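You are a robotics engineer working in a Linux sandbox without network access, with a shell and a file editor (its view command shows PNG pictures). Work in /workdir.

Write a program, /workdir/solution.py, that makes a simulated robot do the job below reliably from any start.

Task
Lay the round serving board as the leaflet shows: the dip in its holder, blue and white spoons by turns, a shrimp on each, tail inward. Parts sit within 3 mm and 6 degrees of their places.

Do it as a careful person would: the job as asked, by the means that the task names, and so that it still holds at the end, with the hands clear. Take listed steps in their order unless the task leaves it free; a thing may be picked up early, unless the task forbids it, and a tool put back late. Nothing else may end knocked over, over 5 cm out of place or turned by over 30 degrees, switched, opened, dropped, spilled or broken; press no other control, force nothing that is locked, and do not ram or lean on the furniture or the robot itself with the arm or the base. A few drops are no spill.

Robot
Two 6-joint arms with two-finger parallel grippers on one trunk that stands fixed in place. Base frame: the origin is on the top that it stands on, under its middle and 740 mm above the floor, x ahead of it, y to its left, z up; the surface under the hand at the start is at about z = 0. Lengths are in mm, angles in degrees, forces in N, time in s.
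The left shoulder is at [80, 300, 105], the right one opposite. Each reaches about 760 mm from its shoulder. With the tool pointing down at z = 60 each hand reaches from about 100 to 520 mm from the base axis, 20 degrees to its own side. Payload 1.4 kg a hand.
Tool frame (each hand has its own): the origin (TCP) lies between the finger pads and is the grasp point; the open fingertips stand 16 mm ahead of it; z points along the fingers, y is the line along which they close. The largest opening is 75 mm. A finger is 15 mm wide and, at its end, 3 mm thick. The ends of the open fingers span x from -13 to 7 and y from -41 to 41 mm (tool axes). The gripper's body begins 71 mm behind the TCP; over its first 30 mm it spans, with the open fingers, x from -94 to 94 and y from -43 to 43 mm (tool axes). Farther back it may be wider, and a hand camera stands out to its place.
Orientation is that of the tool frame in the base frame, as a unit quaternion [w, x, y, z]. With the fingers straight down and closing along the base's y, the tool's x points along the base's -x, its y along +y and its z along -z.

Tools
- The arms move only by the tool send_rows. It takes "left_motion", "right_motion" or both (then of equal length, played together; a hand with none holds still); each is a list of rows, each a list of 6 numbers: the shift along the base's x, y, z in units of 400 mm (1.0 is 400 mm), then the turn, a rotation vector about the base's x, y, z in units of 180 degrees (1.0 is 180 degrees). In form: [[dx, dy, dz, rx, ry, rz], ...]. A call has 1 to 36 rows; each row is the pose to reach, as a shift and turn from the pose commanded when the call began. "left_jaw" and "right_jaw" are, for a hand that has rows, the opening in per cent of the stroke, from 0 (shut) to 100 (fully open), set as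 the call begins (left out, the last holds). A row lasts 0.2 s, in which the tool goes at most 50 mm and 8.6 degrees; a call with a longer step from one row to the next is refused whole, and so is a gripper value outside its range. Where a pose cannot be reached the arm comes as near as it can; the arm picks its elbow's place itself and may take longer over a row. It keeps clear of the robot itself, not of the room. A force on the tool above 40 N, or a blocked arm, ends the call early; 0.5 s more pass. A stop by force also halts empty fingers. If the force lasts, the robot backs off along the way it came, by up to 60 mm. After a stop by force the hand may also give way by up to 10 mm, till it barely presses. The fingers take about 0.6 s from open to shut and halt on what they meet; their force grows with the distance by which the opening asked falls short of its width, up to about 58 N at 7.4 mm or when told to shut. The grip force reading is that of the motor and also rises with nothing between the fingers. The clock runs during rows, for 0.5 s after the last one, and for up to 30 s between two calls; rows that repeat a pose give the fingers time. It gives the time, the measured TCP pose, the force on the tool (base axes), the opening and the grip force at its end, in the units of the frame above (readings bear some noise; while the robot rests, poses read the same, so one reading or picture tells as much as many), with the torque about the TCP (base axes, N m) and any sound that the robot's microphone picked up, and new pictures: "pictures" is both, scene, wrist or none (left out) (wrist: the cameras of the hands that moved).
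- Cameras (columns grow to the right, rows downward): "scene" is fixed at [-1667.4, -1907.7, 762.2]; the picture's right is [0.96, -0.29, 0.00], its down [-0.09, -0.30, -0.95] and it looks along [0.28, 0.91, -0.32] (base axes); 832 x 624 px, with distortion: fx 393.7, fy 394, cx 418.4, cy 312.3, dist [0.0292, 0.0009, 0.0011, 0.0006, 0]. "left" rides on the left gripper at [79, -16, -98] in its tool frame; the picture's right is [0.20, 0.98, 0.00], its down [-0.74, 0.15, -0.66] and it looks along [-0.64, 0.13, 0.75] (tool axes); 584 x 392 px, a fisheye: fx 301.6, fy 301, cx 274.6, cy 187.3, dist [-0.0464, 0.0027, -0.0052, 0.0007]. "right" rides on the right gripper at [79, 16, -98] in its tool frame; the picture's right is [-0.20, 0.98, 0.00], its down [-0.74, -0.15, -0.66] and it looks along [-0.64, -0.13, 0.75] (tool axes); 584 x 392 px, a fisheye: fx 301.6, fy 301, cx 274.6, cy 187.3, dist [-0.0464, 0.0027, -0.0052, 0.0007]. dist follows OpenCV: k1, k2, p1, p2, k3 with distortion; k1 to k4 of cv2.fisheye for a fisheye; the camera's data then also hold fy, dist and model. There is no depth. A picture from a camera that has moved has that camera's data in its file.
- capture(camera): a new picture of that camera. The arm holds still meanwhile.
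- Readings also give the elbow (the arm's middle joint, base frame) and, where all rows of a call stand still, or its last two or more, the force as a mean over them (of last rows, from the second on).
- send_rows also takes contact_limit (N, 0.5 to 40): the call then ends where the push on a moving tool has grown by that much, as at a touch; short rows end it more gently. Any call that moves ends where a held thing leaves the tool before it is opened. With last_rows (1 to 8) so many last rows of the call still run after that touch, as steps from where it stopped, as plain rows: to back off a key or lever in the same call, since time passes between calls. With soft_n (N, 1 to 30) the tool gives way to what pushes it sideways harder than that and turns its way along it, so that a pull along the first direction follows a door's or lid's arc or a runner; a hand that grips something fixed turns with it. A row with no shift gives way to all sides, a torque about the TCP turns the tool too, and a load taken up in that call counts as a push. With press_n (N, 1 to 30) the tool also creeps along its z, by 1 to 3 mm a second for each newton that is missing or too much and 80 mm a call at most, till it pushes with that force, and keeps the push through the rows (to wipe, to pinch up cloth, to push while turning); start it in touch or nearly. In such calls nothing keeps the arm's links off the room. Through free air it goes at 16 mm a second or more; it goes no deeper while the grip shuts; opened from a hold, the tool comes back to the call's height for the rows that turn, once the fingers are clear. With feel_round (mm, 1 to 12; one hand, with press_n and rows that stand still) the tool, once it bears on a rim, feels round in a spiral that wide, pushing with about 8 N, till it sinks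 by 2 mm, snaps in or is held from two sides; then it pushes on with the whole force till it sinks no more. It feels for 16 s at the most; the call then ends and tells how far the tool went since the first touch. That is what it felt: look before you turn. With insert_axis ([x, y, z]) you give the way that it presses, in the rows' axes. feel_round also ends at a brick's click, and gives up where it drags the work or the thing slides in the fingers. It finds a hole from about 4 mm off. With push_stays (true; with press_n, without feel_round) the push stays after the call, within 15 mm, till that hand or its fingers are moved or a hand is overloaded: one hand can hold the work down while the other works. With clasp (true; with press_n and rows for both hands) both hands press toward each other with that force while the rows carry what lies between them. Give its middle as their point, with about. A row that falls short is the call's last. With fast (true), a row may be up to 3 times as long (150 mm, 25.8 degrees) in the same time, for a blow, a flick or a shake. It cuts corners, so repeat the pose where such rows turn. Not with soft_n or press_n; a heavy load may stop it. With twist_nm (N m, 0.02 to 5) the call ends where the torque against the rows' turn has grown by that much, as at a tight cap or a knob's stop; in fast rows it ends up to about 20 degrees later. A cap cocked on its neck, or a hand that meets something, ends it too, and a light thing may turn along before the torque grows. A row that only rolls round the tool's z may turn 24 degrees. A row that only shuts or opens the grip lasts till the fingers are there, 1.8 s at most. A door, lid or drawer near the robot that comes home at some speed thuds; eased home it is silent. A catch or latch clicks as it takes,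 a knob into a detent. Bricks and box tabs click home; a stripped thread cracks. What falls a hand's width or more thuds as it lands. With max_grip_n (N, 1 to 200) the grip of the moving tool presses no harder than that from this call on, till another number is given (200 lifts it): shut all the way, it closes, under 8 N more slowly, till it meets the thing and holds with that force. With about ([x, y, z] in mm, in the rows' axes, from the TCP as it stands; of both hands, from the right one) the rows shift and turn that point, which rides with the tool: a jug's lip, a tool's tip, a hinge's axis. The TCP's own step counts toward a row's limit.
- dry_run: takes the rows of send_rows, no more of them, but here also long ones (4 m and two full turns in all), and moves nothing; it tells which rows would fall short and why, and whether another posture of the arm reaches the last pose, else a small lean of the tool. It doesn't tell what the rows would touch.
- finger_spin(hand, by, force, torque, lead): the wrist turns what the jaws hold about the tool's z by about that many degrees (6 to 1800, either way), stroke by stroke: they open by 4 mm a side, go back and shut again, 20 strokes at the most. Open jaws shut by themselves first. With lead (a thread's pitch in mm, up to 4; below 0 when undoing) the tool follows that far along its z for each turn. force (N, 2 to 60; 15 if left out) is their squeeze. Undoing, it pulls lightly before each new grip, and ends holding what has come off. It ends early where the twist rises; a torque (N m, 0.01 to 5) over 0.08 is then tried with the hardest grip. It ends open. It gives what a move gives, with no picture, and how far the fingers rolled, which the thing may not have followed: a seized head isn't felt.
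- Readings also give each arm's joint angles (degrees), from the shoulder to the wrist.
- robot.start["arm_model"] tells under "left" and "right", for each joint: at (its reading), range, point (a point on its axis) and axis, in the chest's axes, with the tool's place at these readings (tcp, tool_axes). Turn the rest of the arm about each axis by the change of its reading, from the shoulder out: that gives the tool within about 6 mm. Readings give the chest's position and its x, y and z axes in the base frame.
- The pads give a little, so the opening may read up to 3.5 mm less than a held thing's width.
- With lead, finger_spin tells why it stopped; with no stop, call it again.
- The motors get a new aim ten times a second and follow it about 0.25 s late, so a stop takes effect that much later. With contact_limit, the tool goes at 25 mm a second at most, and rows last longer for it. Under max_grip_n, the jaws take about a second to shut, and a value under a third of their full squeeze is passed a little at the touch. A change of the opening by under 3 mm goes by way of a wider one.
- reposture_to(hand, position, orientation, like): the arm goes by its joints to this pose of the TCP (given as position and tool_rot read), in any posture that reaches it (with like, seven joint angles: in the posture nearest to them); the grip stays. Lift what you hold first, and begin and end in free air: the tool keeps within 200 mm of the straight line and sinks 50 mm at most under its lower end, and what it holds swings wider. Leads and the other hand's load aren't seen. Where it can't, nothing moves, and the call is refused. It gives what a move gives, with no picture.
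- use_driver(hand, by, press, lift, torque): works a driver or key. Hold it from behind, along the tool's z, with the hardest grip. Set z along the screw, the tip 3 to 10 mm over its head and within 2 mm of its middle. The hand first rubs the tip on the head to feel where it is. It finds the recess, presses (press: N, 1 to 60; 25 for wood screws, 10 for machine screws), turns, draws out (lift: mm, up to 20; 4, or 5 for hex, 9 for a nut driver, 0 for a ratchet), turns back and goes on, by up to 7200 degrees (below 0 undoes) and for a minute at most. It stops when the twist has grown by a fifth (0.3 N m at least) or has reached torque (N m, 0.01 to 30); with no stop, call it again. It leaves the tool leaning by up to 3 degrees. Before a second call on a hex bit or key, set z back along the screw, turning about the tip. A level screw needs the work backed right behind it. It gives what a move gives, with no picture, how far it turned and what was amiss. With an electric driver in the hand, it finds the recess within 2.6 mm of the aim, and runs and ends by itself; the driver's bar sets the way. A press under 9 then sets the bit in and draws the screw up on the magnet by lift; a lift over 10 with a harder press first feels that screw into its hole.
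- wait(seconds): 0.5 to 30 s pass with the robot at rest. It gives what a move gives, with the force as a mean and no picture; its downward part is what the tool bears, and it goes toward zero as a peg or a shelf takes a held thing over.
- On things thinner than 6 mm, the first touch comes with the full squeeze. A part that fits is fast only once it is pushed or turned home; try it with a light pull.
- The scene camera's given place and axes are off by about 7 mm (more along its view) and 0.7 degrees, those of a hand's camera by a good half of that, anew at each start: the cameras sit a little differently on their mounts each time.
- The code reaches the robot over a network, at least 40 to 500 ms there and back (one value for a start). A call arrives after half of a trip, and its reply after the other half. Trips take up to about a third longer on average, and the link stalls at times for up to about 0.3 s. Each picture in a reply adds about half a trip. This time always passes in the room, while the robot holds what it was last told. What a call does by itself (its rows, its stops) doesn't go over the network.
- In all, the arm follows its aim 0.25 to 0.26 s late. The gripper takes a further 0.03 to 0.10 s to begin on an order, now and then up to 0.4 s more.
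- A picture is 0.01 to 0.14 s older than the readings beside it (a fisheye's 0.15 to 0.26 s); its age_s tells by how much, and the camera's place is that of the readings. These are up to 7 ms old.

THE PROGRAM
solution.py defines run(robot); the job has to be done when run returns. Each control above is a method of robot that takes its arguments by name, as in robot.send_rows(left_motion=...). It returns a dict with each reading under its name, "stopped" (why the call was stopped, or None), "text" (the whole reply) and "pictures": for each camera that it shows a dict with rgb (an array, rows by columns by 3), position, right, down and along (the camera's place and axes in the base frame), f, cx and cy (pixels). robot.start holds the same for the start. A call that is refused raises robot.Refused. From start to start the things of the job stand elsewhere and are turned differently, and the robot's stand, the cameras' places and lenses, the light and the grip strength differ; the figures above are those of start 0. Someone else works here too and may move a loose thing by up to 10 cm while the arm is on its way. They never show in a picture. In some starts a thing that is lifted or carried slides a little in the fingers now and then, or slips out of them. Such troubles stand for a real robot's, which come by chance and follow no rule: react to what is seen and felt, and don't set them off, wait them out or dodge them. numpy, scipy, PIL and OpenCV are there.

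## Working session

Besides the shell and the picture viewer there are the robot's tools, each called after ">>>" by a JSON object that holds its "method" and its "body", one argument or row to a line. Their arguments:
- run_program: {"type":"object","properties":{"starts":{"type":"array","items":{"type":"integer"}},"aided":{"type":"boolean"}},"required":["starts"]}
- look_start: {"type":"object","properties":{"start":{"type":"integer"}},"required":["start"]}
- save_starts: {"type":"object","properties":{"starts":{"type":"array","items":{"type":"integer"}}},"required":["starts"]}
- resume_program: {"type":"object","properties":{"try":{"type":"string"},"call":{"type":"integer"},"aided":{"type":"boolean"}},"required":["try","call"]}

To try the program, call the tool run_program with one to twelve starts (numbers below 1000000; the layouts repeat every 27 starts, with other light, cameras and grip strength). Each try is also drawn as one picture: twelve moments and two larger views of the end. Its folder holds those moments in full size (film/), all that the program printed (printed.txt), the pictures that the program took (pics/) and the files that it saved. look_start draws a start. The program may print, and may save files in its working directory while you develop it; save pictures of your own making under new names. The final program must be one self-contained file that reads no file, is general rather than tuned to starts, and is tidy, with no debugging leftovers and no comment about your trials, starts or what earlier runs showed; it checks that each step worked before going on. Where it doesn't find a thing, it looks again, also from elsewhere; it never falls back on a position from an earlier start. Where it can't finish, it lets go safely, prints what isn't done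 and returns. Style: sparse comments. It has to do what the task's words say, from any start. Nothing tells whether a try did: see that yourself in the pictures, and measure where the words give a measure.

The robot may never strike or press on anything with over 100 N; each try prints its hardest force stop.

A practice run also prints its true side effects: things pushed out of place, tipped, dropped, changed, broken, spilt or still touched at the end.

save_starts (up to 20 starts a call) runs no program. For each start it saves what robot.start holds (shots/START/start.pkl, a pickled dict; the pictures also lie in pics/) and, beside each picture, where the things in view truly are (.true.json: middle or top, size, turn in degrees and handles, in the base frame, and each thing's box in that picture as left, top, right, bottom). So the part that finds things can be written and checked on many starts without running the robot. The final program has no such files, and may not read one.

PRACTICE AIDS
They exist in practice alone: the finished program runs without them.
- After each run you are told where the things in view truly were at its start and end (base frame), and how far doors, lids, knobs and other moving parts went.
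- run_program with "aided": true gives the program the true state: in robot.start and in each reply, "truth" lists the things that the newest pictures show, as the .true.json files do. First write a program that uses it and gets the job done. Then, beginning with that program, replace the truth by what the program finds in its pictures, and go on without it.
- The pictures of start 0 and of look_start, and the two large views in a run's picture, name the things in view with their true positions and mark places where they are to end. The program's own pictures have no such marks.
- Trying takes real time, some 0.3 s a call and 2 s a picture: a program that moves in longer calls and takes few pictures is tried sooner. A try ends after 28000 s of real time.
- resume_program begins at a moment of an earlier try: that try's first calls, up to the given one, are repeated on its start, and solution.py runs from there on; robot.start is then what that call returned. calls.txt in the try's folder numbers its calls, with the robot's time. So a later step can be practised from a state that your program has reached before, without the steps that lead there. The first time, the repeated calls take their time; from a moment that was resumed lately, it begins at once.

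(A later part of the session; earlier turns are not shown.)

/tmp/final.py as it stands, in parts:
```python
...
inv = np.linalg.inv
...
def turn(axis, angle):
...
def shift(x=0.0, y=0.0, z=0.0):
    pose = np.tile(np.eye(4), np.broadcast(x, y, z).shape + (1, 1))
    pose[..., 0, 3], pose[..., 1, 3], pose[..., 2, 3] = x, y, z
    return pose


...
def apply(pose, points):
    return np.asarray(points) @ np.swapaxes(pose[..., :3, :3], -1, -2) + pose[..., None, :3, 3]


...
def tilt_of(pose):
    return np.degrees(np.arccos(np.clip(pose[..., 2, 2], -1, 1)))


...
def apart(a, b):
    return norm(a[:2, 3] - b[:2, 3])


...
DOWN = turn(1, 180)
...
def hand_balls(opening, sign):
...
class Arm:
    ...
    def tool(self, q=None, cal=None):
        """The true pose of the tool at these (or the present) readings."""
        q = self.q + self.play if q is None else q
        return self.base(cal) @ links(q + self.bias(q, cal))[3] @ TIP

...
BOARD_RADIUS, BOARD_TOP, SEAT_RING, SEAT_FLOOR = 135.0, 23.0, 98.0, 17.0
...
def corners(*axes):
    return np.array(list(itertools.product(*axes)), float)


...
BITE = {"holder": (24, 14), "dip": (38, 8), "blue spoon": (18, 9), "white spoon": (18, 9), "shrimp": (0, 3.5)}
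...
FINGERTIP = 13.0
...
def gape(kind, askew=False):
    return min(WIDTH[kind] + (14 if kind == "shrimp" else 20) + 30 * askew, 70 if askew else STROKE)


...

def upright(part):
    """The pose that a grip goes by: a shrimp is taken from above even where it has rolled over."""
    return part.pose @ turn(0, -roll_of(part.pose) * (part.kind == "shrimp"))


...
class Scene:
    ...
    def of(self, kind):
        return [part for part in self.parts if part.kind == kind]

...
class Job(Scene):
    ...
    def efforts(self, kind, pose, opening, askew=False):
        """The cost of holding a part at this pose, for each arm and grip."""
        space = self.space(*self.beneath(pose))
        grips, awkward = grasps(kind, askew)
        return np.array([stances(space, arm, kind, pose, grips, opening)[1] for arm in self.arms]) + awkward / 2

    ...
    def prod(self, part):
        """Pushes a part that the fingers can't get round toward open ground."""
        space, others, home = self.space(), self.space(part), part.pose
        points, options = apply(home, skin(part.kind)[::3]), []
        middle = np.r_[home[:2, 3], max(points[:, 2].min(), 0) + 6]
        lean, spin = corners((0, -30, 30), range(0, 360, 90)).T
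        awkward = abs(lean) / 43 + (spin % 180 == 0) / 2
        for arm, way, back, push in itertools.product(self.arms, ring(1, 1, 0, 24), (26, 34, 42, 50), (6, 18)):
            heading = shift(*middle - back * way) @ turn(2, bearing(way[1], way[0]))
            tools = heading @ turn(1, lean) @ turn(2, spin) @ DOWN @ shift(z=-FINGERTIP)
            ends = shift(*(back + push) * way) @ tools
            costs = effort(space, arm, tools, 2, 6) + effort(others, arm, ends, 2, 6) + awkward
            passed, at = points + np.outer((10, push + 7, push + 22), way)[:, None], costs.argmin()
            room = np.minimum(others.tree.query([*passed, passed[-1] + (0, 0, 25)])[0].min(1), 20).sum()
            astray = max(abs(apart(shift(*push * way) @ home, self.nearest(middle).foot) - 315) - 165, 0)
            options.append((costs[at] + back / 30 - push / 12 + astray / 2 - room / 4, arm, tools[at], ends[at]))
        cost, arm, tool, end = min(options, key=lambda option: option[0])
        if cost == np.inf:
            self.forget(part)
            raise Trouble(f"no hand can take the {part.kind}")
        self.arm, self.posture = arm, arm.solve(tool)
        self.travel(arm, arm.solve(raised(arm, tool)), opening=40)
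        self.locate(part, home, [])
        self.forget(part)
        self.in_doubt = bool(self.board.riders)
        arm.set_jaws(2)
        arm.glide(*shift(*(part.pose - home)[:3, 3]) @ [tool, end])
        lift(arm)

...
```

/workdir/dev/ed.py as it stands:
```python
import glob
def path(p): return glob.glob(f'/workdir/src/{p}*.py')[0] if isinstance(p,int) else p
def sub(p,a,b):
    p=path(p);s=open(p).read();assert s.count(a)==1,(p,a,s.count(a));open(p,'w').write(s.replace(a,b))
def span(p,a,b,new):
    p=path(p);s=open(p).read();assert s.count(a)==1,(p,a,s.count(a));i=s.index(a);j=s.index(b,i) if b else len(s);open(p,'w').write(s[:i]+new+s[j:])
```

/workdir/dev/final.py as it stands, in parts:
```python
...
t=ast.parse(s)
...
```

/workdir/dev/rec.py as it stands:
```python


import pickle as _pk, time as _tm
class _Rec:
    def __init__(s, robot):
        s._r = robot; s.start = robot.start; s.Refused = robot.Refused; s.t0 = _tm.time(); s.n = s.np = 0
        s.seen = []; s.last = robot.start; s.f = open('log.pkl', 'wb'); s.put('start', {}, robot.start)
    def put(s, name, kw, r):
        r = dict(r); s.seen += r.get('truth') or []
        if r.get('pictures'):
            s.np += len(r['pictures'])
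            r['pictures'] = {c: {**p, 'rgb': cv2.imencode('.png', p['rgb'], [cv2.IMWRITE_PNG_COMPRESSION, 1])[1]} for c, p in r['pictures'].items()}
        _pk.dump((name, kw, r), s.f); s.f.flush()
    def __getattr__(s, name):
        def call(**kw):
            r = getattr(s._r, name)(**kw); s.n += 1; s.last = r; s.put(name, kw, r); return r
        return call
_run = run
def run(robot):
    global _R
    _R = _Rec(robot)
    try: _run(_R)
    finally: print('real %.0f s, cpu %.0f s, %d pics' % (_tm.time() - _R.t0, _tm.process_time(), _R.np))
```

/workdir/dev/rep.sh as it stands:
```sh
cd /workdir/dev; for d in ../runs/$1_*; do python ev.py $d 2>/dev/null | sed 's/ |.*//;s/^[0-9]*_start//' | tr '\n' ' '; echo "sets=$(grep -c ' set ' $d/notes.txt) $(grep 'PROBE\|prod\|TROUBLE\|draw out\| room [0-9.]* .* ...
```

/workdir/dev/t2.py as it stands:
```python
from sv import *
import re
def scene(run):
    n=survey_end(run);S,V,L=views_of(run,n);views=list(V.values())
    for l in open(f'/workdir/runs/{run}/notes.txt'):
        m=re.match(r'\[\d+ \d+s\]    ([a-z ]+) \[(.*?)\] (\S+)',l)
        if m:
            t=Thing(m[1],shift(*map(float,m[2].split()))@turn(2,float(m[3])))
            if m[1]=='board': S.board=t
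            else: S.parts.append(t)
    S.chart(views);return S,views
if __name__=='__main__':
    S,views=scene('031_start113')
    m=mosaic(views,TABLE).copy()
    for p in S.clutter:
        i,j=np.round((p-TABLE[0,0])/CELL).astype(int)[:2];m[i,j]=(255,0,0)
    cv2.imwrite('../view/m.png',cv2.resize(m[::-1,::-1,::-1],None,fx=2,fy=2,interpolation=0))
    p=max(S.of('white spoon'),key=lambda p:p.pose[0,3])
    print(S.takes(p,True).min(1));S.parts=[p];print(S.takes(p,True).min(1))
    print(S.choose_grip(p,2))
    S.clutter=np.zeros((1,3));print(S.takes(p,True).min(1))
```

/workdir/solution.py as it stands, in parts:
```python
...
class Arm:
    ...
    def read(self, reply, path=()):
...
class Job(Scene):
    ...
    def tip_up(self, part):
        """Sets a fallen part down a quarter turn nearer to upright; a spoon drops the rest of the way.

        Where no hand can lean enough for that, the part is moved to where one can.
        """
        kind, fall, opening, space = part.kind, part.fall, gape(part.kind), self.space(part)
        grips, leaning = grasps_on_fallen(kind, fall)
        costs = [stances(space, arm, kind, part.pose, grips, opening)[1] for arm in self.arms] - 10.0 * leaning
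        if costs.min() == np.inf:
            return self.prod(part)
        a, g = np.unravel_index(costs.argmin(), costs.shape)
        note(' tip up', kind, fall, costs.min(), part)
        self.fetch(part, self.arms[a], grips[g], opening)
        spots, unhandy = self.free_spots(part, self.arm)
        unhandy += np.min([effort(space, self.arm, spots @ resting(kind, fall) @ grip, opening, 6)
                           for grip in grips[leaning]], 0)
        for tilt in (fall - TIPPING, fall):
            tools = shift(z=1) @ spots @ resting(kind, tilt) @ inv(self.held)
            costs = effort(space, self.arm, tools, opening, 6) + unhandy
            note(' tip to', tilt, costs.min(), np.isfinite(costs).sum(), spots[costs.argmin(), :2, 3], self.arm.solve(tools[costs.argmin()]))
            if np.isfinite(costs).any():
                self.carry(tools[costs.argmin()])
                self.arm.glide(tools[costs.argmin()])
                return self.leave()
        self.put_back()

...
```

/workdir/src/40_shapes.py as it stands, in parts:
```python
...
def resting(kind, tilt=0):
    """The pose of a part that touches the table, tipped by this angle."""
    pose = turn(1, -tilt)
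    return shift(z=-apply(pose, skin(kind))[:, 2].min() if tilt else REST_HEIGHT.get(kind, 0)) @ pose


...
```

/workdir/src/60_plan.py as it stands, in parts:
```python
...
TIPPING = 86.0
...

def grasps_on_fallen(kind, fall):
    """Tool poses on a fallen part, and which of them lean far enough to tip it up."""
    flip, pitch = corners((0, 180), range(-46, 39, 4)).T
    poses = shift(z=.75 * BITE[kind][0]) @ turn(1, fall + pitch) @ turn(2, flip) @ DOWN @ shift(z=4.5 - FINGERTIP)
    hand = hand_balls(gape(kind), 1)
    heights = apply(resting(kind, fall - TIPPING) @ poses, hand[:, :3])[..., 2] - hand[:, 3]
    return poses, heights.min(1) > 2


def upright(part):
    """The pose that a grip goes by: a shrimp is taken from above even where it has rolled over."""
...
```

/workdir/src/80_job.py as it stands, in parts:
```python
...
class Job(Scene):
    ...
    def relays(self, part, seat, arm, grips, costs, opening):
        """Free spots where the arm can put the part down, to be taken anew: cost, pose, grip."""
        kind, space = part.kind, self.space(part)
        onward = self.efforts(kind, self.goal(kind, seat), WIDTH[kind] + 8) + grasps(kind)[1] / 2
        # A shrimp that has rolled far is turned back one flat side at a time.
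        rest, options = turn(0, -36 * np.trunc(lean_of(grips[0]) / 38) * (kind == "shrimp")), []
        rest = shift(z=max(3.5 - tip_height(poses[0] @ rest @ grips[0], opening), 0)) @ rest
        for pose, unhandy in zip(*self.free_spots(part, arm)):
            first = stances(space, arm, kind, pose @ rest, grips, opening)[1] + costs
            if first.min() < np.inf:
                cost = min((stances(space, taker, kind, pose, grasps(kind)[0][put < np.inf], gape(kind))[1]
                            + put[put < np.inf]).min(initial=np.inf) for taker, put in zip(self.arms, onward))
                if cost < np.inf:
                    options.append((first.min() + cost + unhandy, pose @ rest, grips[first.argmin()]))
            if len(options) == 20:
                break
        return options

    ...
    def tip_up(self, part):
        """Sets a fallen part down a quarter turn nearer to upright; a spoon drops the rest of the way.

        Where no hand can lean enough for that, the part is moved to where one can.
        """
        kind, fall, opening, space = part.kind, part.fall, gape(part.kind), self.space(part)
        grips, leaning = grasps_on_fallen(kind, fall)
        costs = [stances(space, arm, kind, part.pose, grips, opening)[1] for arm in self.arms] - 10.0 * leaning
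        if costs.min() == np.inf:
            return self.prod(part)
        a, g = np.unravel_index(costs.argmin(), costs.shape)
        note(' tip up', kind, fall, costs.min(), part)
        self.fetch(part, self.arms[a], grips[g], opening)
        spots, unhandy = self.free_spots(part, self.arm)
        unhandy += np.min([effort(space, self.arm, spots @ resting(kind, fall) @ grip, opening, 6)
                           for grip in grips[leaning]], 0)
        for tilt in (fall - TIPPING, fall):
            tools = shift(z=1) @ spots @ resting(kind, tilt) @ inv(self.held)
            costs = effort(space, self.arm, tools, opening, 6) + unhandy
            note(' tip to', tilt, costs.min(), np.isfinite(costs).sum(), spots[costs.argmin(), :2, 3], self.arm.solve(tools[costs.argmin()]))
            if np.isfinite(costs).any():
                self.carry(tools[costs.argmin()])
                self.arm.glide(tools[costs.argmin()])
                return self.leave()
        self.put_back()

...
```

```bash
cd /workdir; sed -i 's/tip_height(poses\[0\] @ rest @ grips\[0\], opening)/tip_height(resting(kind) @ rest @ grips[0], opening)/' src/80_job.py; cat dev/final.py; python -m pyflakes --version; awk '{n=substr($1,2)+0} n>=212' runs/038_start16/notes.txt | cut -c1-170 | head -20; awk '{n=substr($1,2)+0} n>=233 && n<=256' runs/038_start26/notes.txt | sed 's/  */ /g' | cut -c1-150 | head -24
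```

```text
"""writes the clean program"""
import ast,glob,sys
s=''.join(open(f).read().rstrip('\n')+'\n\n\n' for f in sorted(glob.glob('/workdir/src/[1-8]0*.py'))).rstrip('\n')+'\n'
drop=set()
for n in ast.walk(ast.parse(s)):
    if isinstance(n,ast.Expr) and isinstance(n.value,ast.Call) and getattr(n.value.func,'id','')=='note': drop|=set(range(n.lineno-1,n.end_lineno))
s=''.join(l for i,l in enumerate(s.splitlines(True)) if i not in drop)
for a,b in (('sights = adjust([view], {part: play}','adjust([view], {part: play}'),('        before = part.pose\n',''),('part.pose = expected = view','part.pose = view'),('        leaflets[-1].score = best.max()\n','')):
    assert s.count(a)==1,a;s=s.replace(a,b)
assert 'note(' not in s
t=ast.parse(s)
for f in ast.walk(t):
    if isinstance(f,ast.FunctionDef):
        st={n.id for n in ast.walk(f) if isinstance(n,ast.Name) and isinstance(n.ctx,ast.Store)}|{a.arg for a in f.args.args}
        ld={n.id for n in ast.walk(f) if isinstance(n,ast.Name) and isinstance(n.ctx,ast.Load)}
        if st-ld-{'_'}: print('unused in',f.name,st-ld-{'_'})
used={n.id for n in ast.walk(t) if isinstance(n,ast.Name) and isinstance(n.ctx,ast.Load)}|{n.attr for n in ast.walk(t) if isinstance(n,ast.Attribute) and isinstance(n.ctx,ast.Load)}
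made={n.name for n in ast.walk(t) if isinstance(n,(ast.FunctionDef,ast.ClassDef))}|{n.id for n in ast.walk(t) if isinstance(n,ast.Name) and isinstance(n.ctx,ast.Store)}|{n.attr for n in ast.walk(t) if isinstance(n,ast.Attribute) and isinstance(n.ctx,ast.Store)}
print('never used',made-used)
import builtins
print('undefined',{n.id for n in ast.walk(t) if isinstance(n,ast.Name)}-made-set(dir(builtins))-{a.arg for a in ast.walk(t) if isinstance(a,ast.arg)}-{a.asname or a.name for a in ast.walk(t) if isinstance(a,ast.alias)})
print('long',[(i+1,len(l)) for i,l in enumerate(s.splitlines()) if len(l)>120],'lines',s.count('\n'))
open(sys.argv[1],'w').write(s)
[212 492s]  locate 1 0.94 [ 0.7 -0.9  0.8 -0.  -0.1 -0.2] est-true [-5.8  1.7  0.8] yaw 0.4 tilt 0.0/0 z [0.0, 34.0]
[214 494s]  locate 2 0.8 [-0.   0.2  0.5  0.  -0.1 -0. ] est-true [-5.7  1.4  1.2] yaw 0.4 tilt 0.1/0 z [0.0, 34.0]
[214 494s]   miss 25 [-1.4  0.7  1.4  0.3 -0.4 -0.1]
[216 497s]  locate 3 0.63 [ 0.3  0.6 -0.1  0.1 -0.1  0.1] est-true [-6.   0.9  1.1] yaw 0.5 tilt 0.2/0 z [0.0, 34.0]
[216 497s]   miss 0 [-1.1  2.9  0.8  0.3 -0.4  0.1]
[218 499s]  locate 4 0.58 [-0.4 -0.   0.2 -0.  -0.  -0. ] est-true [-5.6  0.9  1.3] yaw 0.5 tilt 0.2/0 z [0.0, 34.0]
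[218 499s]   miss 0 [-1.4  0.4  0.5 -0.2 -0.4  0.1]
[220 503s]  closed 42.8 0.63 [ 0.7 -1.   0.4  0.   0.7  1.6] est-true [-5.5  0.8  1.3] yaw 1.1 tilt 0.6/0 z [0.0, 34.0]
[222 506s]  gauge 42.8 0.43 0.58 TAKEN [-0.3 -0.2  0.7  0.5 -0.3 -0.1]
[226 533s] TROUBLE Trouble('stopped in row 10 (left hand): the arm was blocked (forearm on something outside); the commanded pose is now the measured one')
[227 536s]  put back
[233 556s] found blue spoon [264. 120. 23.] [0.74, 0.84] est-true [ 5.3 2.5 -0.8] yaw -1.2 tilt 172.8/171 z [-3.0, 48.0]
[233 556s] plan blue spoon [258. 120.2 41.7] seat 3 31.82
[233 556s] tip up blue spoon 172 -8.79 est-true [ 5.3 2.5 -0.8] yaw -1.2 tilt 172.8/171 z [-3.0, 48.0]
[233 556s] fetch right [ -0. 0. 134.] [ 74.4 26.9 11.5 21.8 -40. 50.3]
[236 572s] locate 1 0.59 [ 5.3 -0.2 0.4 0. -0. 1.7] est-true [ 0.3 4.2 -0.4] yaw 0.5 tilt 172.8/171 z [-3.0, 48.0]
[238 575s] locate 1 0.32 [ 2.2 0.9 -1. -0.1 0.1 -1.6] est-true [-2.1 2.9 -1.4] yaw -1.2 tilt 172.9/171 z [-3.0, 48.0]
[238 575s] TROUBLE Astray('the blue spoon is not where it was')
[244 596s] found blue spoon [264. 120. 23.] [0.58, 0.75] est-true [4.6 2.8 1.7] yaw -1.4 tilt 172.3/171 z [-3.0, 48.0]
[244 596s] plan blue spoon [258.8 119.6 44. ] seat 3 31.82
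[244 596s] tip up blue spoon 172 -9.22 est-true [4.6 2.8 1.7] yaw -1.4 tilt 172.3/171 z [-3.0, 48.0]
[244 596s] fetch right [ -0. 0. 134.] [ 74. 26.1 12.1 21.1 -39.4 50.5]
[247 609s] locate 1 0.59 [ 1.7 -0.1 -1.8 -0.1 0. 4.3] est-true [ 3.4 4.7 -0. ] yaw 2.9 tilt 172.4/171 z [-3.0, 48.0]
[249 613s] locate 2 0.56 [-1. 0.6 1.1 0.1 0. -4.2] est-true [4. 2.4 1.1] yaw -1.3 tilt 172.4/171 z [-3.0, 48.0]
[249 613s] miss 25 [ 0.8 1.9 3.4 0.7 0.2 -4.1]
[251 615s] locate 3 0.59 [0.3 0.8 0.1 0. 0. 0.5] est-true [3.6 1.9 1.1] yaw -0.8 tilt 172.4/171 z [-3.0, 48.0]
[251 615s] miss 25 [ 0.3 2.8 2.8 -0.7 0.2 -1.8]
[253 618s] locate 4 0.69 [ 2.6 -1. -1.5 -0.1 0.3 -0.8] est-true [ 1.2 3. -0.3] yaw -1.6 tilt 172.6/171 z [-3.0, 48.0]
[253 618s] miss 0 [ 2.5 1.6 -0.3 0.3 0.3 -0.8]
[255 620s] locate 5 0.72 [-0.9 0.2 0.1 0. 0. -0. ] est-true [ 2. 2.6 -0.1] yaw -1.6 tilt 172.6/171 z [-3.0, 48.0]
[255 620s] miss 0 [ 0.2 1.8 0.1 0. 0.7 -0.2]
python3.13: No module named pyflakes
```

```bash
cd /workdir/dev; cat >> final.py <<'E'
import symtable
top=symtable.symtable(s,'s','exec');known={x.get_name() for x in top.get_symbols() if x.is_assigned() or x.is_imported()}|set(dir(builtins))
def walk(t):
    bad={x.get_name() for x in t.get_symbols() if x.is_global() and x.is_referenced()}-known
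    if bad: print('UNBOUND in',t.get_name(),bad)
    for c in t.get_children(): walk(c)
walk(top)
E
python final.py /tmp/f.py; (timeout 300 python fk2.py 0 26 | tail -3 | cut -c1-250) & (timeout 300 python fk2.py 0 4 | tail -3 | cut -c1-250); wait; cd ..; sed -i 's/e < 6/e < 9/g' dev/p5.py; cat src/[1-8]0*.py dev/p5.py dev/notes.py dev/rec.py > solution.py
```

```text
never used {'_'}
undefined {'trouble'}
long [] lines 2037
4 0 14 sR ROOM -0 [7. 1.] wL cpu 38
26 0 14 wL sR cpu 39
```

>>> {"method": "run_program", "body": {
  "starts": [6,26,10,21],
  "aided": true
}}

```text
start 6: the program ran to its end; ended at 1423 s after 650 calls; force stops 0; side effects: none; picture: runs/039_start6/film.png
truly, at the start (base frame, mm): round serving board middle [327.0, -269.0, 12.0], turned -100.0 degrees; blue tasting spoon middle [65.0, -137.0, 17.0], turned -141.0 degrees; baked kataifi shrimp middle [144.0, -519.0, 18.0], turned -87.0 degrees; white tasting spoon middle [149.0, -4.0, 17.0], turned 144.0 degrees; baked kataifi shrimp middle [142.0, -615.0, 18.0], turned -96.0 degrees; blue tasting spoon middle [294.0, -14.0, 17.0], turned -102.0 degrees; baked kataifi shrimp middle [204.0, -522.0, 18.0], turned -98.0 degrees; white tasting spoon middle [216.0, 144.0, 17.0], turned -79.0 degrees; baked kataifi shrimp middle [198.0, -618.0, 18.0], turned -89.0 degrees; blue tasting spoon middle [391.0, -22.0, 17.0], turned 94.0 degrees; baked kataifi shrimp middle [262.0, -594.0, 18.0], turned 104.0 degrees; white tasting spoon middle [358.0, 133.0, 17.0], turned 107.0 degrees; baked kataifi shrimp middle [372.0, -757.0, 14.0], turned 17.0 degrees; copper dip holder middle [463.0, -47.0, 14.0], turned -89.0 degrees; pepper dip cup middle [428.0, -549.0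, 21.0], turned -12.0 degrees; brass crank middle [367.0, 438.0, 17.0], turned -78.0 degrees
truly, at the end (base frame, mm): round serving board middle [327.0, -269.0, 12.0], turned -100.0 degrees; blue tasting spoon middle [347.0, -147.0, 34.0], turned 81.0 degrees; baked kataifi shrimp middle [341.0, -185.0, 41.0], turned 80.0 degrees; white tasting spoon middle [232.0, -190.0, 34.0], turned 140.0 degrees; baked kataifi shrimp middle [406.0, -241.0, 41.0], turned 20.0 degrees; blue tasting spoon middle [210.0, -312.0, 34.0], turned -160.0 degrees; baked kataifi shrimp middle [313.0, -352.0, 41.0], turned -100.0 degrees; white tasting spoon middle [306.0, -391.0, 34.0], turned -100.0 degrees; baked kataifi shrimp middle [392.0, -324.0, 41.0], turned -40.0 degrees; blue tasting spoon middle [423.0, -348.0, 34.0], turned -39.0 degrees; baked kataifi shrimp middle [248.0, -299.0, 41.0], turned -160.0 degrees; white tasting spoon middle [442.0, -227.0, 34.0], turned 20.0 degrees; baked kataifi shrimp middle [262.0, -215.0, 41.0], turned 140.0 degrees; copper dip holder middle [326.0, -269.0, 31.0], turned 37.0 degrees; pepper dip cup middle [326.0, -268.0, 49.0], turned -94.0 degrees; aluminium oven tray middle [201.0, -571.0, 6.0], turned -92.0 degrees
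real 1483 s, cpu 210 s, 307 pics

start 26: the program ran to its end; ended at 1415 s after 638 calls; force stops 0; side effects: none; picture: runs/039_start26/film.png
truly, at the start (base frame, mm): round serving board middle [327.0, 239.0, 12.0], turned -98.0 degrees; blue tasting spoon middle [107.0, 481.0, 17.0], turned 84.0 degrees; baked kataifi shrimp middle [160.0, -1.0, 18.0], turned -89.0 degrees; white tasting spoon middle [103.0, 632.0, 17.0], turned 5.0 degrees; baked kataifi shrimp middle [136.0, -107.0, 18.0], turned -62.0 degrees; blue tasting spoon middle [282.0, 486.0, 17.0], turned 67.0 degrees; baked kataifi shrimp middle [221.0, -6.0, 18.0], turned -100.0 degrees; white tasting spoon middle [248.0, 649.0, 17.0], turned 91.0 degrees; baked kataifi shrimp middle [323.0, -274.0, 14.0], turned 20.0 degrees; blue tasting spoon middle [471.0, 530.0, 17.0], turned 63.0 degrees; baked kataifi shrimp middle [277.0, -10.0, 18.0], turned -92.0 degrees; white tasting spoon middle [499.0, 682.0, 17.0], turned -40.0 degrees; baked kataifi shrimp middle [471.0, -194.0, 14.0], turned 138.0 degrees; copper dip holder middle [582.0, 508.0, 14.0], turned 107.0 degrees; pepper dip cup middle [375.0, -36.0, 21.0], turned -151.0 degrees; aluminium oven tray middle [216.0, -54.0, 6.0], turned -94.0 degrees
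truly, at the end (base frame, mm): round serving board middle [327.0, 239.0, 12.0], turned -98.0 degrees; blue tasting spoon middle [211.0, 193.0, 34.0], turned -158.0 degrees; baked kataifi shrimp middle [247.0, 208.0, 41.0], turned -158.0 degrees; white tasting spoon middle [228.0, 316.0, 34.0], turned 142.0 degrees; baked kataifi shrimp middle [403.0, 272.0, 41.0], turned 22.0 degrees; blue tasting spoon middle [343.0, 362.0, 34.0], turned 82.0 degrees; baked kataifi shrimp middle [337.0, 324.0, 41.0], turned 81.0 degrees; white tasting spoon middle [311.0, 118.0, 34.0], turned -98.0 degrees; baked kataifi shrimp middle [259.0, 292.0, 41.0], turned 142.0 degrees; blue tasting spoon middle [424.0, 165.0, 34.0], turned -37.0 degrees; baked kataifi shrimp middle [393.0, 189.0, 41.0], turned -38.0 degrees; white tasting spoon middle [440.0, 287.0, 34.0], turned 23.0 degrees; baked kataifi shrimp middle [316.0, 157.0, 41.0], turned -98.0 degrees; copper dip holder middle [327.0, 239.0, 31.0], turned 9.0 degrees; pepper dip cup middle [327.0, 238.0, 49.0], turned 21.0 degrees; spacer sleeve middle [85.0, -585.0, 31.0], turned -90.0 degrees
real 1496 s, cpu 253 s, 300 pics

start 10: the program ran to its end; ended at 1521 s after 654 calls; force stops 0; side effects: none; picture: runs/039_start10/film.png
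truly, at the start (base frame, mm): round serving board middle [292.0, 20.0, 12.0], turned 60.0 degrees; blue tasting spoon middle [202.0, 303.0, 17.0], turned 82.0 degrees; baked kataifi shrimp middle [211.0, -239.0, 18.0], turned -86.0 degrees; white tasting spoon middle [181.0, 539.0, 17.0], turned 164.0 degrees; baked kataifi shrimp middle [212.0, -335.0, 18.0], turned -95.0 degrees; blue tasting spoon middle [281.0, 305.0, 17.0], turned 94.0 degrees; baked kataifi shrimp middle [285.0, -230.0, 18.0], turned -124.0 degrees; white tasting spoon middle [302.0, 451.0, 17.0], turned 83.0 degrees; baked kataifi shrimp middle [268.0, -336.0, 18.0], turned -88.0 degrees; blue tasting spoon middle [361.0, 302.0, 17.0], turned 93.0 degrees; baked kataifi shrimp middle [428.0, -304.0, 14.0], turned 87.0 degrees; white tasting spoon middle [423.0, 478.0, 17.0], turned -6.0 degrees; baked kataifi shrimp middle [411.0, -431.0, 14.0], turned -15.0 degrees; copper dip holder middle [493.0, 347.0, 14.0], turned -66.0 degrees; pepper dip cup middle [531.0, -249.0, 21.0], turned 74.0 degrees; aluminium oven tray middle [270.0, -288.0, 6.0], turned -91.0 degrees
truly, at the end (base frame, mm): round serving board middle [292.0, 19.0, 12.0], turned 60.0 degrees; blue tasting spoon middle [230.0, -88.0, 34.0], turned -119.0 degrees; baked kataifi shrimp middle [208.0, 19.0, 41.0], turned -180.0 degrees; white tasting spoon middle [354.0, -87.0, 34.0], turned -59.0 degrees; baked kataifi shrimp middle [249.0, 93.0, 41.0], turned 121.0 degrees; blue tasting spoon middle [230.0, 127.0, 34.0], turned 120.0 degrees; baked kataifi shrimp middle [250.0, -54.0, 41.0], turned -120.0 degrees; white tasting spoon middle [169.0, 18.0, 34.0], turned -180.0 degrees; baked kataifi shrimp middle [334.0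, -54.0, 41.0], turned -60.0 degrees; blue tasting spoon middle [416.0, 20.0, 34.0], turned 1.0 degrees; baked kataifi shrimp middle [377.0, 20.0, 41.0], turned 0.0 degrees; white tasting spoon middle [355.0, 127.0, 34.0], turned 60.0 degrees; baked kataifi shrimp middle [335.0, 93.0, 41.0], turned 60.0 degrees; copper dip holder middle [291.0, 20.0, 31.0], turned -126.0 degrees; pepper dip cup middle [291.0, 20.0, 49.0], turned -18.0 degrees; spacer sleeve middle [125.0, -730.0, 31.0], turned -90.0 degrees
real 1528 s, cpu 197 s, 310 pics

start 21: the program ran to its end; ended at 1578 s after 681 calls; force stops 0; side effects: none; picture: runs/039_start21/film.png
truly, at the start (base frame, mm): round serving board middle [347.0, 242.0, 12.0], turned 1.0 degrees; blue tasting spoon middle [43.0, 450.0, 17.0], turned 159.0 degrees; baked kataifi shrimp middle [143.0, 27.0, 18.0], turned -92.0 degrees; white tasting spoon middle [50.0, 606.0, 17.0], turned 60.0 degrees; baked kataifi shrimp middle [140.0, -78.0, 18.0], turned -86.0 degrees; blue tasting spoon middle [267.0, 499.0, 17.0], turned 97.0 degrees; baked kataifi shrimp middle [225.0, 1.0, 18.0], turned -19.0 degrees; white tasting spoon middle [210.0, 651.0, 17.0], turned -122.0 degrees; blue tasting spoon middle [374.0, 467.0, 17.0], turned 96.0 degrees; baked kataifi shrimp middle [448.0, -42.0, 14.0], turned -84.0 degrees; white tasting spoon middle [464.0, 659.0, 17.0], turned -55.0 degrees; baked kataifi shrimp middle [356.0, -231.0, 14.0], turned -106.0 degrees; copper dip holder middle [451.0, 531.0, 14.0], turned 89.0 degrees; pepper dip cup middle [361.0, 28.0, 21.0], turned -96.0 degrees; domed brass lid middle [240.0, 950.0, 12.0], turned -90.0 degrees; aluminium oven tray middle [196.0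, -29.0, 6.0], turned -97.0 degrees
truly, at the end (base frame, mm): round serving board middle [347.0, 242.0, 12.0], turned 1.0 degrees; blue tasting spoon middle [286.0, 135.0, 34.0], turned -119.0 degrees; baked kataifi shrimp middle [303.0, 315.0, 41.0], turned 120.0 degrees; white tasting spoon middle [410.0, 135.0, 34.0], turned -59.0 degrees; baked kataifi shrimp middle [387.0, 315.0, 41.0], turned 60.0 degrees; blue tasting spoon middle [284.0, 348.0, 34.0], turned 121.0 degrees; baked kataifi shrimp middle [305.0, 169.0, 41.0], turned -120.0 degrees; white tasting spoon middle [223.0, 241.0, 34.0], turned -179.0 degrees; baked kataifi shrimp middle [431.0, 243.0, 42.0], turned -1.0 degrees; blue tasting spoon middle [469.0, 243.0, 35.0], turned 1.0 degrees; baked kataifi shrimp middle [390.0, 169.0, 41.0], turned -60.0 degrees; white tasting spoon middle [407.0, 350.0, 34.0], turned 61.0 degrees; baked kataifi shrimp middle [262.0, 241.0, 41.0], turned -180.0 degrees; copper dip holder middle [347.0, 242.0, 31.0], turned -105.0 degrees; pepper dip cup middle [347.0, 242.0, 49.0], turned 73.0 degrees; spacer sleeve middle [85.0, -585.0, 31.0], turned -90.0 degrees
real 1668 s, cpu 294 s, 319 pics
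```

```bash
cd /workdir; sh dev/rep.sh 039 0; for s in 6 26 10 21; do grep -h "PROBE\|tip up\|TROUB\|prod\|found" runs/039_start$s/notes.txt | sed '1,14d; s/  */ /g; s/est-true.*tilt//; s/ z \[.*//; s/ [0-9]*s\]//' | cut -c2-90 | head -22; echo; done
```

```text
10 n=14 alt worst 1.6 mm 1 deg sets=16 
21 n=14 alt worst 2.1 mm 2 deg sets=14 
26 n=14 alt worst 2.7 mm 1 deg sets=14 
6 n=14 alt worst 1.5 mm 1 deg sets=15 
175 PROBE upset blue spoon 116 31 [ 335.9 -360.3 92.7]
190 found blue spoon [ 308. -384. 23.] [0.74, 0.86]  178.2/180
190 tip up blue spoon 172 1.97  178.2/180
219 found blue spoon [ 376. -552. 0.] [0.48, 0.94]  172.0/171
241 tip up blue spoon 172 -9.02  172.0/171
253 TROUBLE Trouble('stopped in row 8 (right hand): the held thing left the tool; the com
254 TROUBLE Astray('the blue spoon is not in the fingers')
266 found blue spoon [ 372. -548. 0.] [0.55, 0.93]  172.0/171
266 tip up blue spoon 172 -8.89  172.0/171
290 found blue spoon [ 68. -484. 0.] [0.91, 0.82]  0.0/0
339 PROBE upset white spoon 116 31 [ 313.9 -359.2 88.9]
354 found white spoon [ 272. -380. 23.] [0.69, 0.83]  176.1/174
354 tip up white spoon 172 1.46  176.1/174
373 found white spoon [ 368. -556. 0.] [0.44, 0.98]  172.0/171
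422 tip up white spoon 172 -8.92  172.0/171
442 found white spoon [ 68. -468. 0.] [0.94, 0.76]  0.0/0

172 PROBE upset blue spoon 116 31 [297.7 135.5 89.5]
187 found blue spoon [284. 128. 23.] [0.77, 0.8]  177.6/180
187 tip up blue spoon 172 1.56  177.6/180
213 found blue spoon [ 72. 112. 0.] [0.38, 0.88]  172.0/171
240 tip up blue spoon 172 -9.01  172.0/171
261 found blue spoon [ 88. 120. 0.] [0.93, 0.79]  0.0/0
305 PROBE upset white spoon 116 31 [297.5 133.9 90.3]
320 found white spoon [248. 124. 23.] [0.63, 0.82]  173.2/172
320 tip up white spoon 172 -8.63  173.2/172
345 found white spoon [ 188. -228. 0.] [0.75, 0.63]  0.0/0

164 PROBE upset blue spoon 116 31 [369.1 70.9 87.9]
179 found blue spoon [376. 96. 23.] [0.58, 0.83]  179.7/180
179 tip up blue spoon 172 -7.81  179.7/180
210 found blue spoon [388. 280. 0.] [0.94, 0.74]  0.0/0
305 PROBE upset white spoon 116 37 [368.7 66.5 93.6]
320 found white spoon [376. 100. 23.] [0.68, 0.87]  173.1/172
320 tip up white spoon 172 2.43  173.1/172
339 found white spoon [432. 272. 0.] [0.5, 0.95]  172.0/171
384 tip up white spoon 172 -8.98  172.0/171
403 found white spoon [420. 276. 0.] [0.96, 0.83]  0.0/0

95 TROUBLE Astray('the dip is not where it was')
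100 found dip [440. 80. 0.] [0.88, 0.67, 0.88]  0.0/0
106 found dip [448. 72. 0.] [0.96, 0.54, 0.97]  0.0/0
186 PROBE upset blue spoon 116 37 [350.3 156.6 98.6]
201 found blue spoon [304. 144. 23.] [0.71, 0.81]  178.1/180
201 prod inf left [277. 140.8 26.6] [309. 140.8 26.6] 180.0 -143.98
201 TROUBLE Trouble('no hand can take the blue spoon')
205 found blue spoon [304. 144. 23.] [0.75, 0.77]  7.6/180
205 prod inf left [278.7 139.7 24.6] [310.7 139.7 24.6] 180.0 -141.97
205 TROUBLE Trouble('no hand can take the blue spoon')
209 found blue spoon [304. 140. 23.] [0.77, 0.8]  174.7/180
209 prod inf left [280.4 141.4 29.2] [312.4 141.4 29.2] 180.0 -142.63
209 TROUBLE Trouble('no hand can take the blue spoon')
213 found blue spoon [304. 144. 23.] [0.53, 0.78]  174.6/180
213 prod inf left [279.2 140.1 28.2] [311.2 140.1 28.2] 180.0 -142.67
213 TROUBLE Trouble('no hand can take the blue spoon')
217 found blue spoon [304. 144. 23.] [0.71, 0.79]  175.8/180
217 tip up blue spoon 172 2.7  175.8/180
248 found blue spoon [ 76. 132. 0.] [0.34, 0.78]  172.0/171
248 tip up blue spoon 172 -8.9  172.0/171
270 found blue spoon [184. 460. 0.] [0.89, 0.76]  0.0/0
362 PROBE upset white spoon 116 31 [266.4 215.7 89.4]
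```

```bash
cd /workdir/dev; cat > a.py <<'E'
from ed import *
span(60,'def grasps_on_fallen(kind, fall):','def upright(part):','''def grasps_on_fallen(kind, fall):
    """Tool poses on a fallen part, what each costs, and which of them lean far enough to tip it up."""
    share, flip, pitch = corners((.75, .55), (0, 180), range(-46, 39, 4)).T
    poses = shift(z=share * BITE[kind][0]) @ turn(1, fall + pitch) @ turn(2, flip) @ DOWN @ shift(z=4.5 - FINGERTIP)
    hand = hand_balls(gape(kind), 1)
    leaning = (apply(resting(kind, fall - TIPPING) @ poses, hand[:, :3])[..., 2] - hand[:, 3]).min(1) > 2
    return poses, 3.0 * (share < .7) + 10 * ~leaning, leaning


''')
sub(80,'grips, leaning = grasps_on_fallen','grips, awkward, leaning = grasps_on_fallen')
sub(80,'for arm in self.arms] - 10.0 * leaning','for arm in self.arms] + awkward')
sub(80,'''        middle = np.r_[home[:2, 3], max(points[:, 2].min(), 0) + 6]
''','''        ground = BOARD_TOP * (apart(home, self.board.pose) < BOARD_RADIUS)
        middle = np.r_[home[:2, 3], max(points[:, 2].min(), ground) + 6]
''')
E
python a.py; python final.py /tmp/f.py; python ev.py ../runs/039_start26; grep "inspect" ../runs/039_start26/notes.txt | tail -14 | sed 's/  */ /g; s/free.*fault//; s/true tilt.*//' | cut -c1-140; grep -h "PROBE\|tip up\|TROUB\|prod\|found" ../runs/039_start21/notes.txt | tail -6 | cut -c1-100
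cat > u1.py <<'E'
from t2 import *
import time
S,views=scene('039_start21')
class Stop(Exception): pass
def fetch(part,arm,grip,opening): S.arm,S.load,S.held=arm,part,inv(grip);print('fetch',arm.side,grip[:3,3].round(1))
def carry(tool): print('carry',tool[:3,3].round(),round(float(tilt_of(tool@S.held))));raise Stop
S.fetch,S.carry=fetch,carry
for kind,pose in (('blue spoon',shift(304,144,41.5)@turn(2,-143)@turn(0,180)),('blue spoon',shift(304,470,0)@resting('blue spoon',172)),('holder',shift(451,531,0)@resting('holder',180)),('dip',shift(361,28,0)@turn(2,40)@resting('dip',180))):
    p=S.of(kind)[1%len(S.of(kind))];p.pose=pose;t=time.time()
    try: S.tip_up(p)
    except Stop: print(time.time()-t)
E
python u1.py
```

```text
never used {'_'}
undefined {'trouble'}
long [] lines 2038
039_start26 n=14 alt worst 2.7 mm 1 deg | b1:2.1/1 b3:1.4/0 b5:1.5/0 d0:1.0/0 h0:0.0/0 s0:1.8/0 s1:2.1/0 s2:2.7/0 s3:2.2/1 s4:1.7/0 s5:1.8/0 w0:1.8/0 w2:2.3/1 w4:1.9/0
[637 1408s] inspect white spoon 2 0.98 0.98  0.52 [ 1.2 -0.4 -0.4] | err [1.2 0.4 0. ] yaw -0.4 
[637 1408s] inspect blue spoon 5 0.81 0.82  0.72 [-1.7 0.6 0.5] | err [-0.7 -0.6 0. ] yaw -0.5 
[637 1408s] inspect blue spoon 3 0.94 0.94  0.43 [ 0.6 -0.6 -0.8] | err [0.5 0.6 0. ] yaw -0.8 
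[637 1408s] inspect white spoon 4 0.87 0.88  0.26 [-0.6 0.4 -0.3] | err [-1.1 -0.7 0. ] yaw -0.3 
[637 1408s] inspect holder 0 0.86 0.89  0.17 [-0.5 -0.4 0. ] | err [-0.4 -0.6 0. ] yaw 0.0 
[637 1408s] inspect blue spoon 1 0.87 0.88  0.28 [0.2 0.7 0. ] | err [ 0.8 -0.5 0. ] yaw 0.0 
[637 1408s] inspect white spoon 0 0.84 0.85  0.58 [-1.1 0.7 0.8] | err [ 0.2 -1.4 0. ] yaw -0.2 
[637 1408s] inspect dip 0 0.99 0.99  0.27 [ 0.1 -1.1 -0. ] | err [ 0.5 0. -0.5] yaw 0.0 
[637 1408s] inspect shrimp 3 0.92 0.94  0.69 [ 0.9 -1.1 0.3] | err [0.3 0.3 0. ] yaw 0.3 
[637 1408s] inspect shrimp 2 0.92 0.92  0.69 [ 1.5 -0.3 0.4] | err [0.6 0.3 0. ] yaw 0.4 
[637 1408s] inspect shrimp 1 0.94 0.94  0.66 [ 0.8 1. -1.1] | err [ 0.8 -0.4 0. ] yaw -0.1 
[637 1408s] inspect shrimp 5 0.9 0.9  0.7 [-1.4 0.8 0.1] | err [-0.1 -0.8 0. ] yaw 0.1 
[637 1408s] inspect shrimp 0 0.9 0.9  0.9 [-1.6 1. -0.6] | err [ 0.5 -1.1 0. ] yaw -0.6 
[637 1408s] inspect shrimp 4 0.91 0.91  0.66 [-1.3 0.8 0.5] | err [-0.1 -0.5 0. ] yaw 0.5 
[362 886s] PROBE upset white spoon 116 31 [266.4 215.7  89.4]
[377 919s]   found white spoon [232. 200.  23.] [0.69, 0.87] est-true [-0.3  1.   0.4] yaw -0.6 tilt
[377 919s]  tip up white spoon 172 1.63 est-true [-0.3  1.   0.4] yaw -0.6 tilt 174.0/173 z [-1.0, 4
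[397 970s]   found white spoon [ 68. 128.   0.] [0.45, 0.97] est-true [-1.5  0.9  0.4] yaw 0.4 tilt 
[423 1020s]  tip up white spoon 172 -8.9 est-true [-1.5  0.9  0.4] yaw 0.4 tilt 172.0/171 z [-15.0, 
[443 1081s]   found white spoon [120. 488.   0.] [0.92, 0.67] est-true [ 1.   0.8 -0. ] yaw 0.2 tilt
fetch right [6.1 0.  4. ]
carry [ 392. -142.   39.] 86
3.6808180809020996
fetch left [6.1 0.  7.6]
carry [192. 483.  39.] 86
6.366918563842773
fetch left [ 5.7  0.  11.7]
carry [158. 517.  36.] 94
7.590866565704346
fetch right [ 5.7  0.  22.2]
carry [380. -99.  32.] 94
9.669140815734863
```

```bash
cd /workdir/dev; cat > a.py <<'E'
from ed import *
sub(60,'"""Tool poses on a fallen part, what each costs, and which of them lean far enough to tip it up."""','"""Tool poses on a fallen part, and their costs: nil for a deep grip that leans enough to tip it up."""')
sub(60,' + 10 * ~leaning, leaning',' + 10 * ~leaning')
sub(80,'grips, awkward, leaning = ','grips, awkward = ')
sub(80,'grips[leaning]','grips[awkward == 0]')
E
python a.py; python u1.py | tr '\n' ' '; python final.py /workdir/solution.py; cp ../solution.py ../old/final_040.py; diff ../old/final_034.py ../solution.py | grep '^>' | cut -c3-
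```

```text
fetch right [6.1 0.  4. ] carry [ 396. -148.   39.] 86 2.3531923294067383 fetch left [6.1 0.  7.6] carry [192. 483.  39.] 86 3.1815288066864014 fetch left [ 5.7  0.  11.7] carry [158. 517.  36.] 94 4.998729944229126 fetch right [ 5.7  0.  22.2] carry [380. -99.  32.] 94 5.352196931838989 never used {'_'}
undefined {'trouble'}
long [] lines 2038
# The tilts at which a part can come to lie after a fall.
FALLS = {"holder": (90, 180), "dip": (90, 180), "blue spoon": (172,), "white spoon": (172,)}
def resting(kind, tilt=0):
    """The pose of a part that touches the table, tipped by this angle."""
    pose = turn(1, -tilt)
    return shift(z=-apply(pose, skin(kind))[:, 2].min() if tilt else REST_HEIGHT.get(kind, 0)) @ pose


    @property
    def fall(self):
        return min((0, *FALLS.get(self.kind, ())), key=lambda tilt: abs(tilt_of(self.pose) - tilt))

    if thing.kind in RIMS and ahead @ thing.pose[:3, 2] < 0:
    return np.array([across, across, height, roll, tilt, .01 if thing.kind in ROUND and thing.fall != 90 else yaw])
def sauce_on_top(views, dip):
    """Of the cup's two poses with this outline, the one whose top is the red end."""
    votes = 0
    for view in views:
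        facing = unit(view.eye - dip.middle) @ dip.pose[:3, 2]
        pixels = view.project(apply(dip.pose, ring(8, 8, 41 * (facing > 0))))[None]
        redness = np.clip(tones(sample(view.rgb, pixels) / view.arm.grey)[..., 1] - .25, -.2, .2)
        votes += (facing - np.clip(facing, -.3, .3)) * redness.mean() * view.clearness(dip.middle, 25)
    return dip.pose if votes >= 0 else dip.pose @ shift(z=42) @ DOWN


def recognise(views, kind, place, fall):
    trials = [Thing(kind, shift(*place) @ turn(2, heading) @ resting(kind, fall))
              for heading in ([0] if kind in ROUND and fall != 90 else range(0, 360, 15))]
TIPPING = 86.0
def grasps_on_fallen(kind, fall):
    """Tool poses on a fallen part, and their costs: nil for a deep grip that leans enough to tip it up."""
    share, flip, pitch = corners((.75, .55), (0, 180), range(-46, 39, 4)).T
    poses = shift(z=share * BITE[kind][0]) @ turn(1, fall + pitch) @ turn(2, flip) @ DOWN @ shift(z=4.5 - FINGERTIP)
    hand = hand_balls(gape(kind), 1)
    leaning = (apply(resting(kind, fall - TIPPING) @ poses, hand[:, :3])[..., 2] - hand[:, 3]).min(1) > 2
    return poses, 3.0 * (share < .7) + 10 * ~leaning


def vantages(space, arm, place, distance, count, steepest):
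    downward = (rays[:, 2] < -.5) & (rays[:, 2] >= -steepest)
    at = np.flatnonzero((joint_room(q) > 5) & (tools[:, 2, 3] > 110) & downward)[:700]
        self.board, self.parts, self.leaflets, self.lost = None, [], [], set()
    def own(self, places):
        return places if self.board is None else places[abs(places[:, 1] - self.board.middle[1]) < WORKPLACE]

    def look_at(self, arm, place, distance, count, steepest=1.0):
        for posture in vantages(self.space(), arm, place, distance, count, steepest):
        area, falls = TABLE + on_board * (0, 0, BOARD_TOP), FALLS.get(kind, ()) if kind in self.lost else ()
        places = patches(views, area, kind)
        if kind == "dip" and falls:
            # A fallen cup may show only its china.
            places = np.vstack([places[:10], patches(views, area, "white spoon")])
        for place in self.own(places)[:25]:
            fits = [recognise(views, kind, place, fall) for fall in (0, *falls)]
            thing, score = max(fits, key=lambda fit: fit[1] + .03 * (fit is fits[0]))
            if kind == "dip" and falls:
                thing.pose = sauce_on_top(views, thing)
        grid = sorted(self.own(grid), key=lambda place: norm(place - around))
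        """Looks for all the missing parts of this kind or, starting without views, for one."""
        hints, wanted = ([], PARTS[kind]) if views else ([around], min(len(self.of(kind)) + 1, PARTS[kind]))
            if len(self.of(kind)) >= wanted:
                break
        for part in self.of(kind) if kind in ROUND and kind in self.lost else ():
            # Which end of it is the top shows only from aside.
            views += self.look_at(self.nearest(part.middle), part.middle, 210, 3, .82)
            self.parts.remove(part)
            self.find(views, kind)
            if not self.of(kind):
                self.parts.append(part)
    def free_spots(self, part, arm):
        """Poses for the part on the bare table, and how unhandy each is."""
        poses = shift(x, y + arm.foot[1, 3]) @ turn(2, heading) @ resting(part.kind)
        points = apply(poses, skin(part.kind)[::12])
        if part.fall:
            points = np.hstack([points, apply(poses @ resting(part.kind, part.fall), skin(part.kind)[::12])])
        free[free] = self.space(part).tree.query(points[free], distance_upper_bound=20)[0].min(1) > 18
        poses = poses[free][:1200]
        way, aloof = (norm((poses - thing.pose)[:, :2, 3], axis=1) for thing in (part, self.board))
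        return poses, way / 300 + np.maximum(280 - aloof, 0) / 20

    def relays(self, part, seat, arm, grips, costs, opening):
        """Free spots where the arm can put the part down, to be taken anew: cost, pose, grip."""
        kind, space = part.kind, self.space(part)
        rest = shift(z=max(3.5 - tip_height(resting(kind) @ rest @ grips[0], opening), 0)) @ rest
        for pose, unhandy in zip(*self.free_spots(part, arm)):
                    options.append((first.min() + cost + unhandy, pose @ rest, grips[first.argmin()]))
        self.lost.add(part.kind)
        ground = BOARD_TOP * (apart(home, self.board.pose) < BOARD_RADIUS)
        middle = np.r_[home[:2, 3], max(points[:, 2].min(), ground) + 6]
    def tip_up(self, part):
        """Sets a fallen part down a quarter turn nearer to upright; a spoon drops the rest of the way.

        Where no hand can lean enough for that, the part is moved to where one can.
        """
        kind, fall, opening, space = part.kind, part.fall, gape(part.kind), self.space(part)
        grips, awkward = grasps_on_fallen(kind, fall)
        costs = [stances(space, arm, kind, part.pose, grips, opening)[1] for arm in self.arms] + awkward
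        if costs.min() == np.inf:
            return self.prod(part)
        a, g = np.unravel_index(costs.argmin(), costs.shape)
        self.fetch(part, self.arms[a], grips[g], opening)
        spots, unhandy = self.free_spots(part, self.arm)
        unhandy += np.min([effort(space, self.arm, spots @ resting(kind, fall) @ grip, opening, 6)
                           for grip in grips[awkward == 0]], 0)
        for tilt in (fall - TIPPING, fall):
            tools = shift(z=1) @ spots @ resting(kind, tilt) @ inv(self.held)
            costs = effort(space, self.arm, tools, opening, 6) + unhandy
            if np.isfinite(costs).any():
                self.carry(tools[costs.argmin()])
                self.arm.glide(tools[costs.argmin()])
                return self.leave()
        self.put_back()

        self.seat = seat
        if part.fall:
            self.tip_up(part)
        elif choice := self.choose_grip(part, seat):
        else:
            self.prod(part)
        self.leave()

    def leave(self):
        """Lets go of the load, which is then looked for anew."""
        self.load.pose = self.arm.tool() @ self.held
        self.forget(self.load)
```

```bash
cd /workdir; cmp solution.py old/final_040.py && echo same; wc solution.py; python -c "import ast;ast.parse(open('solution.py').read())"
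```

```text
same
 2038 12312 98777 solution.py
```

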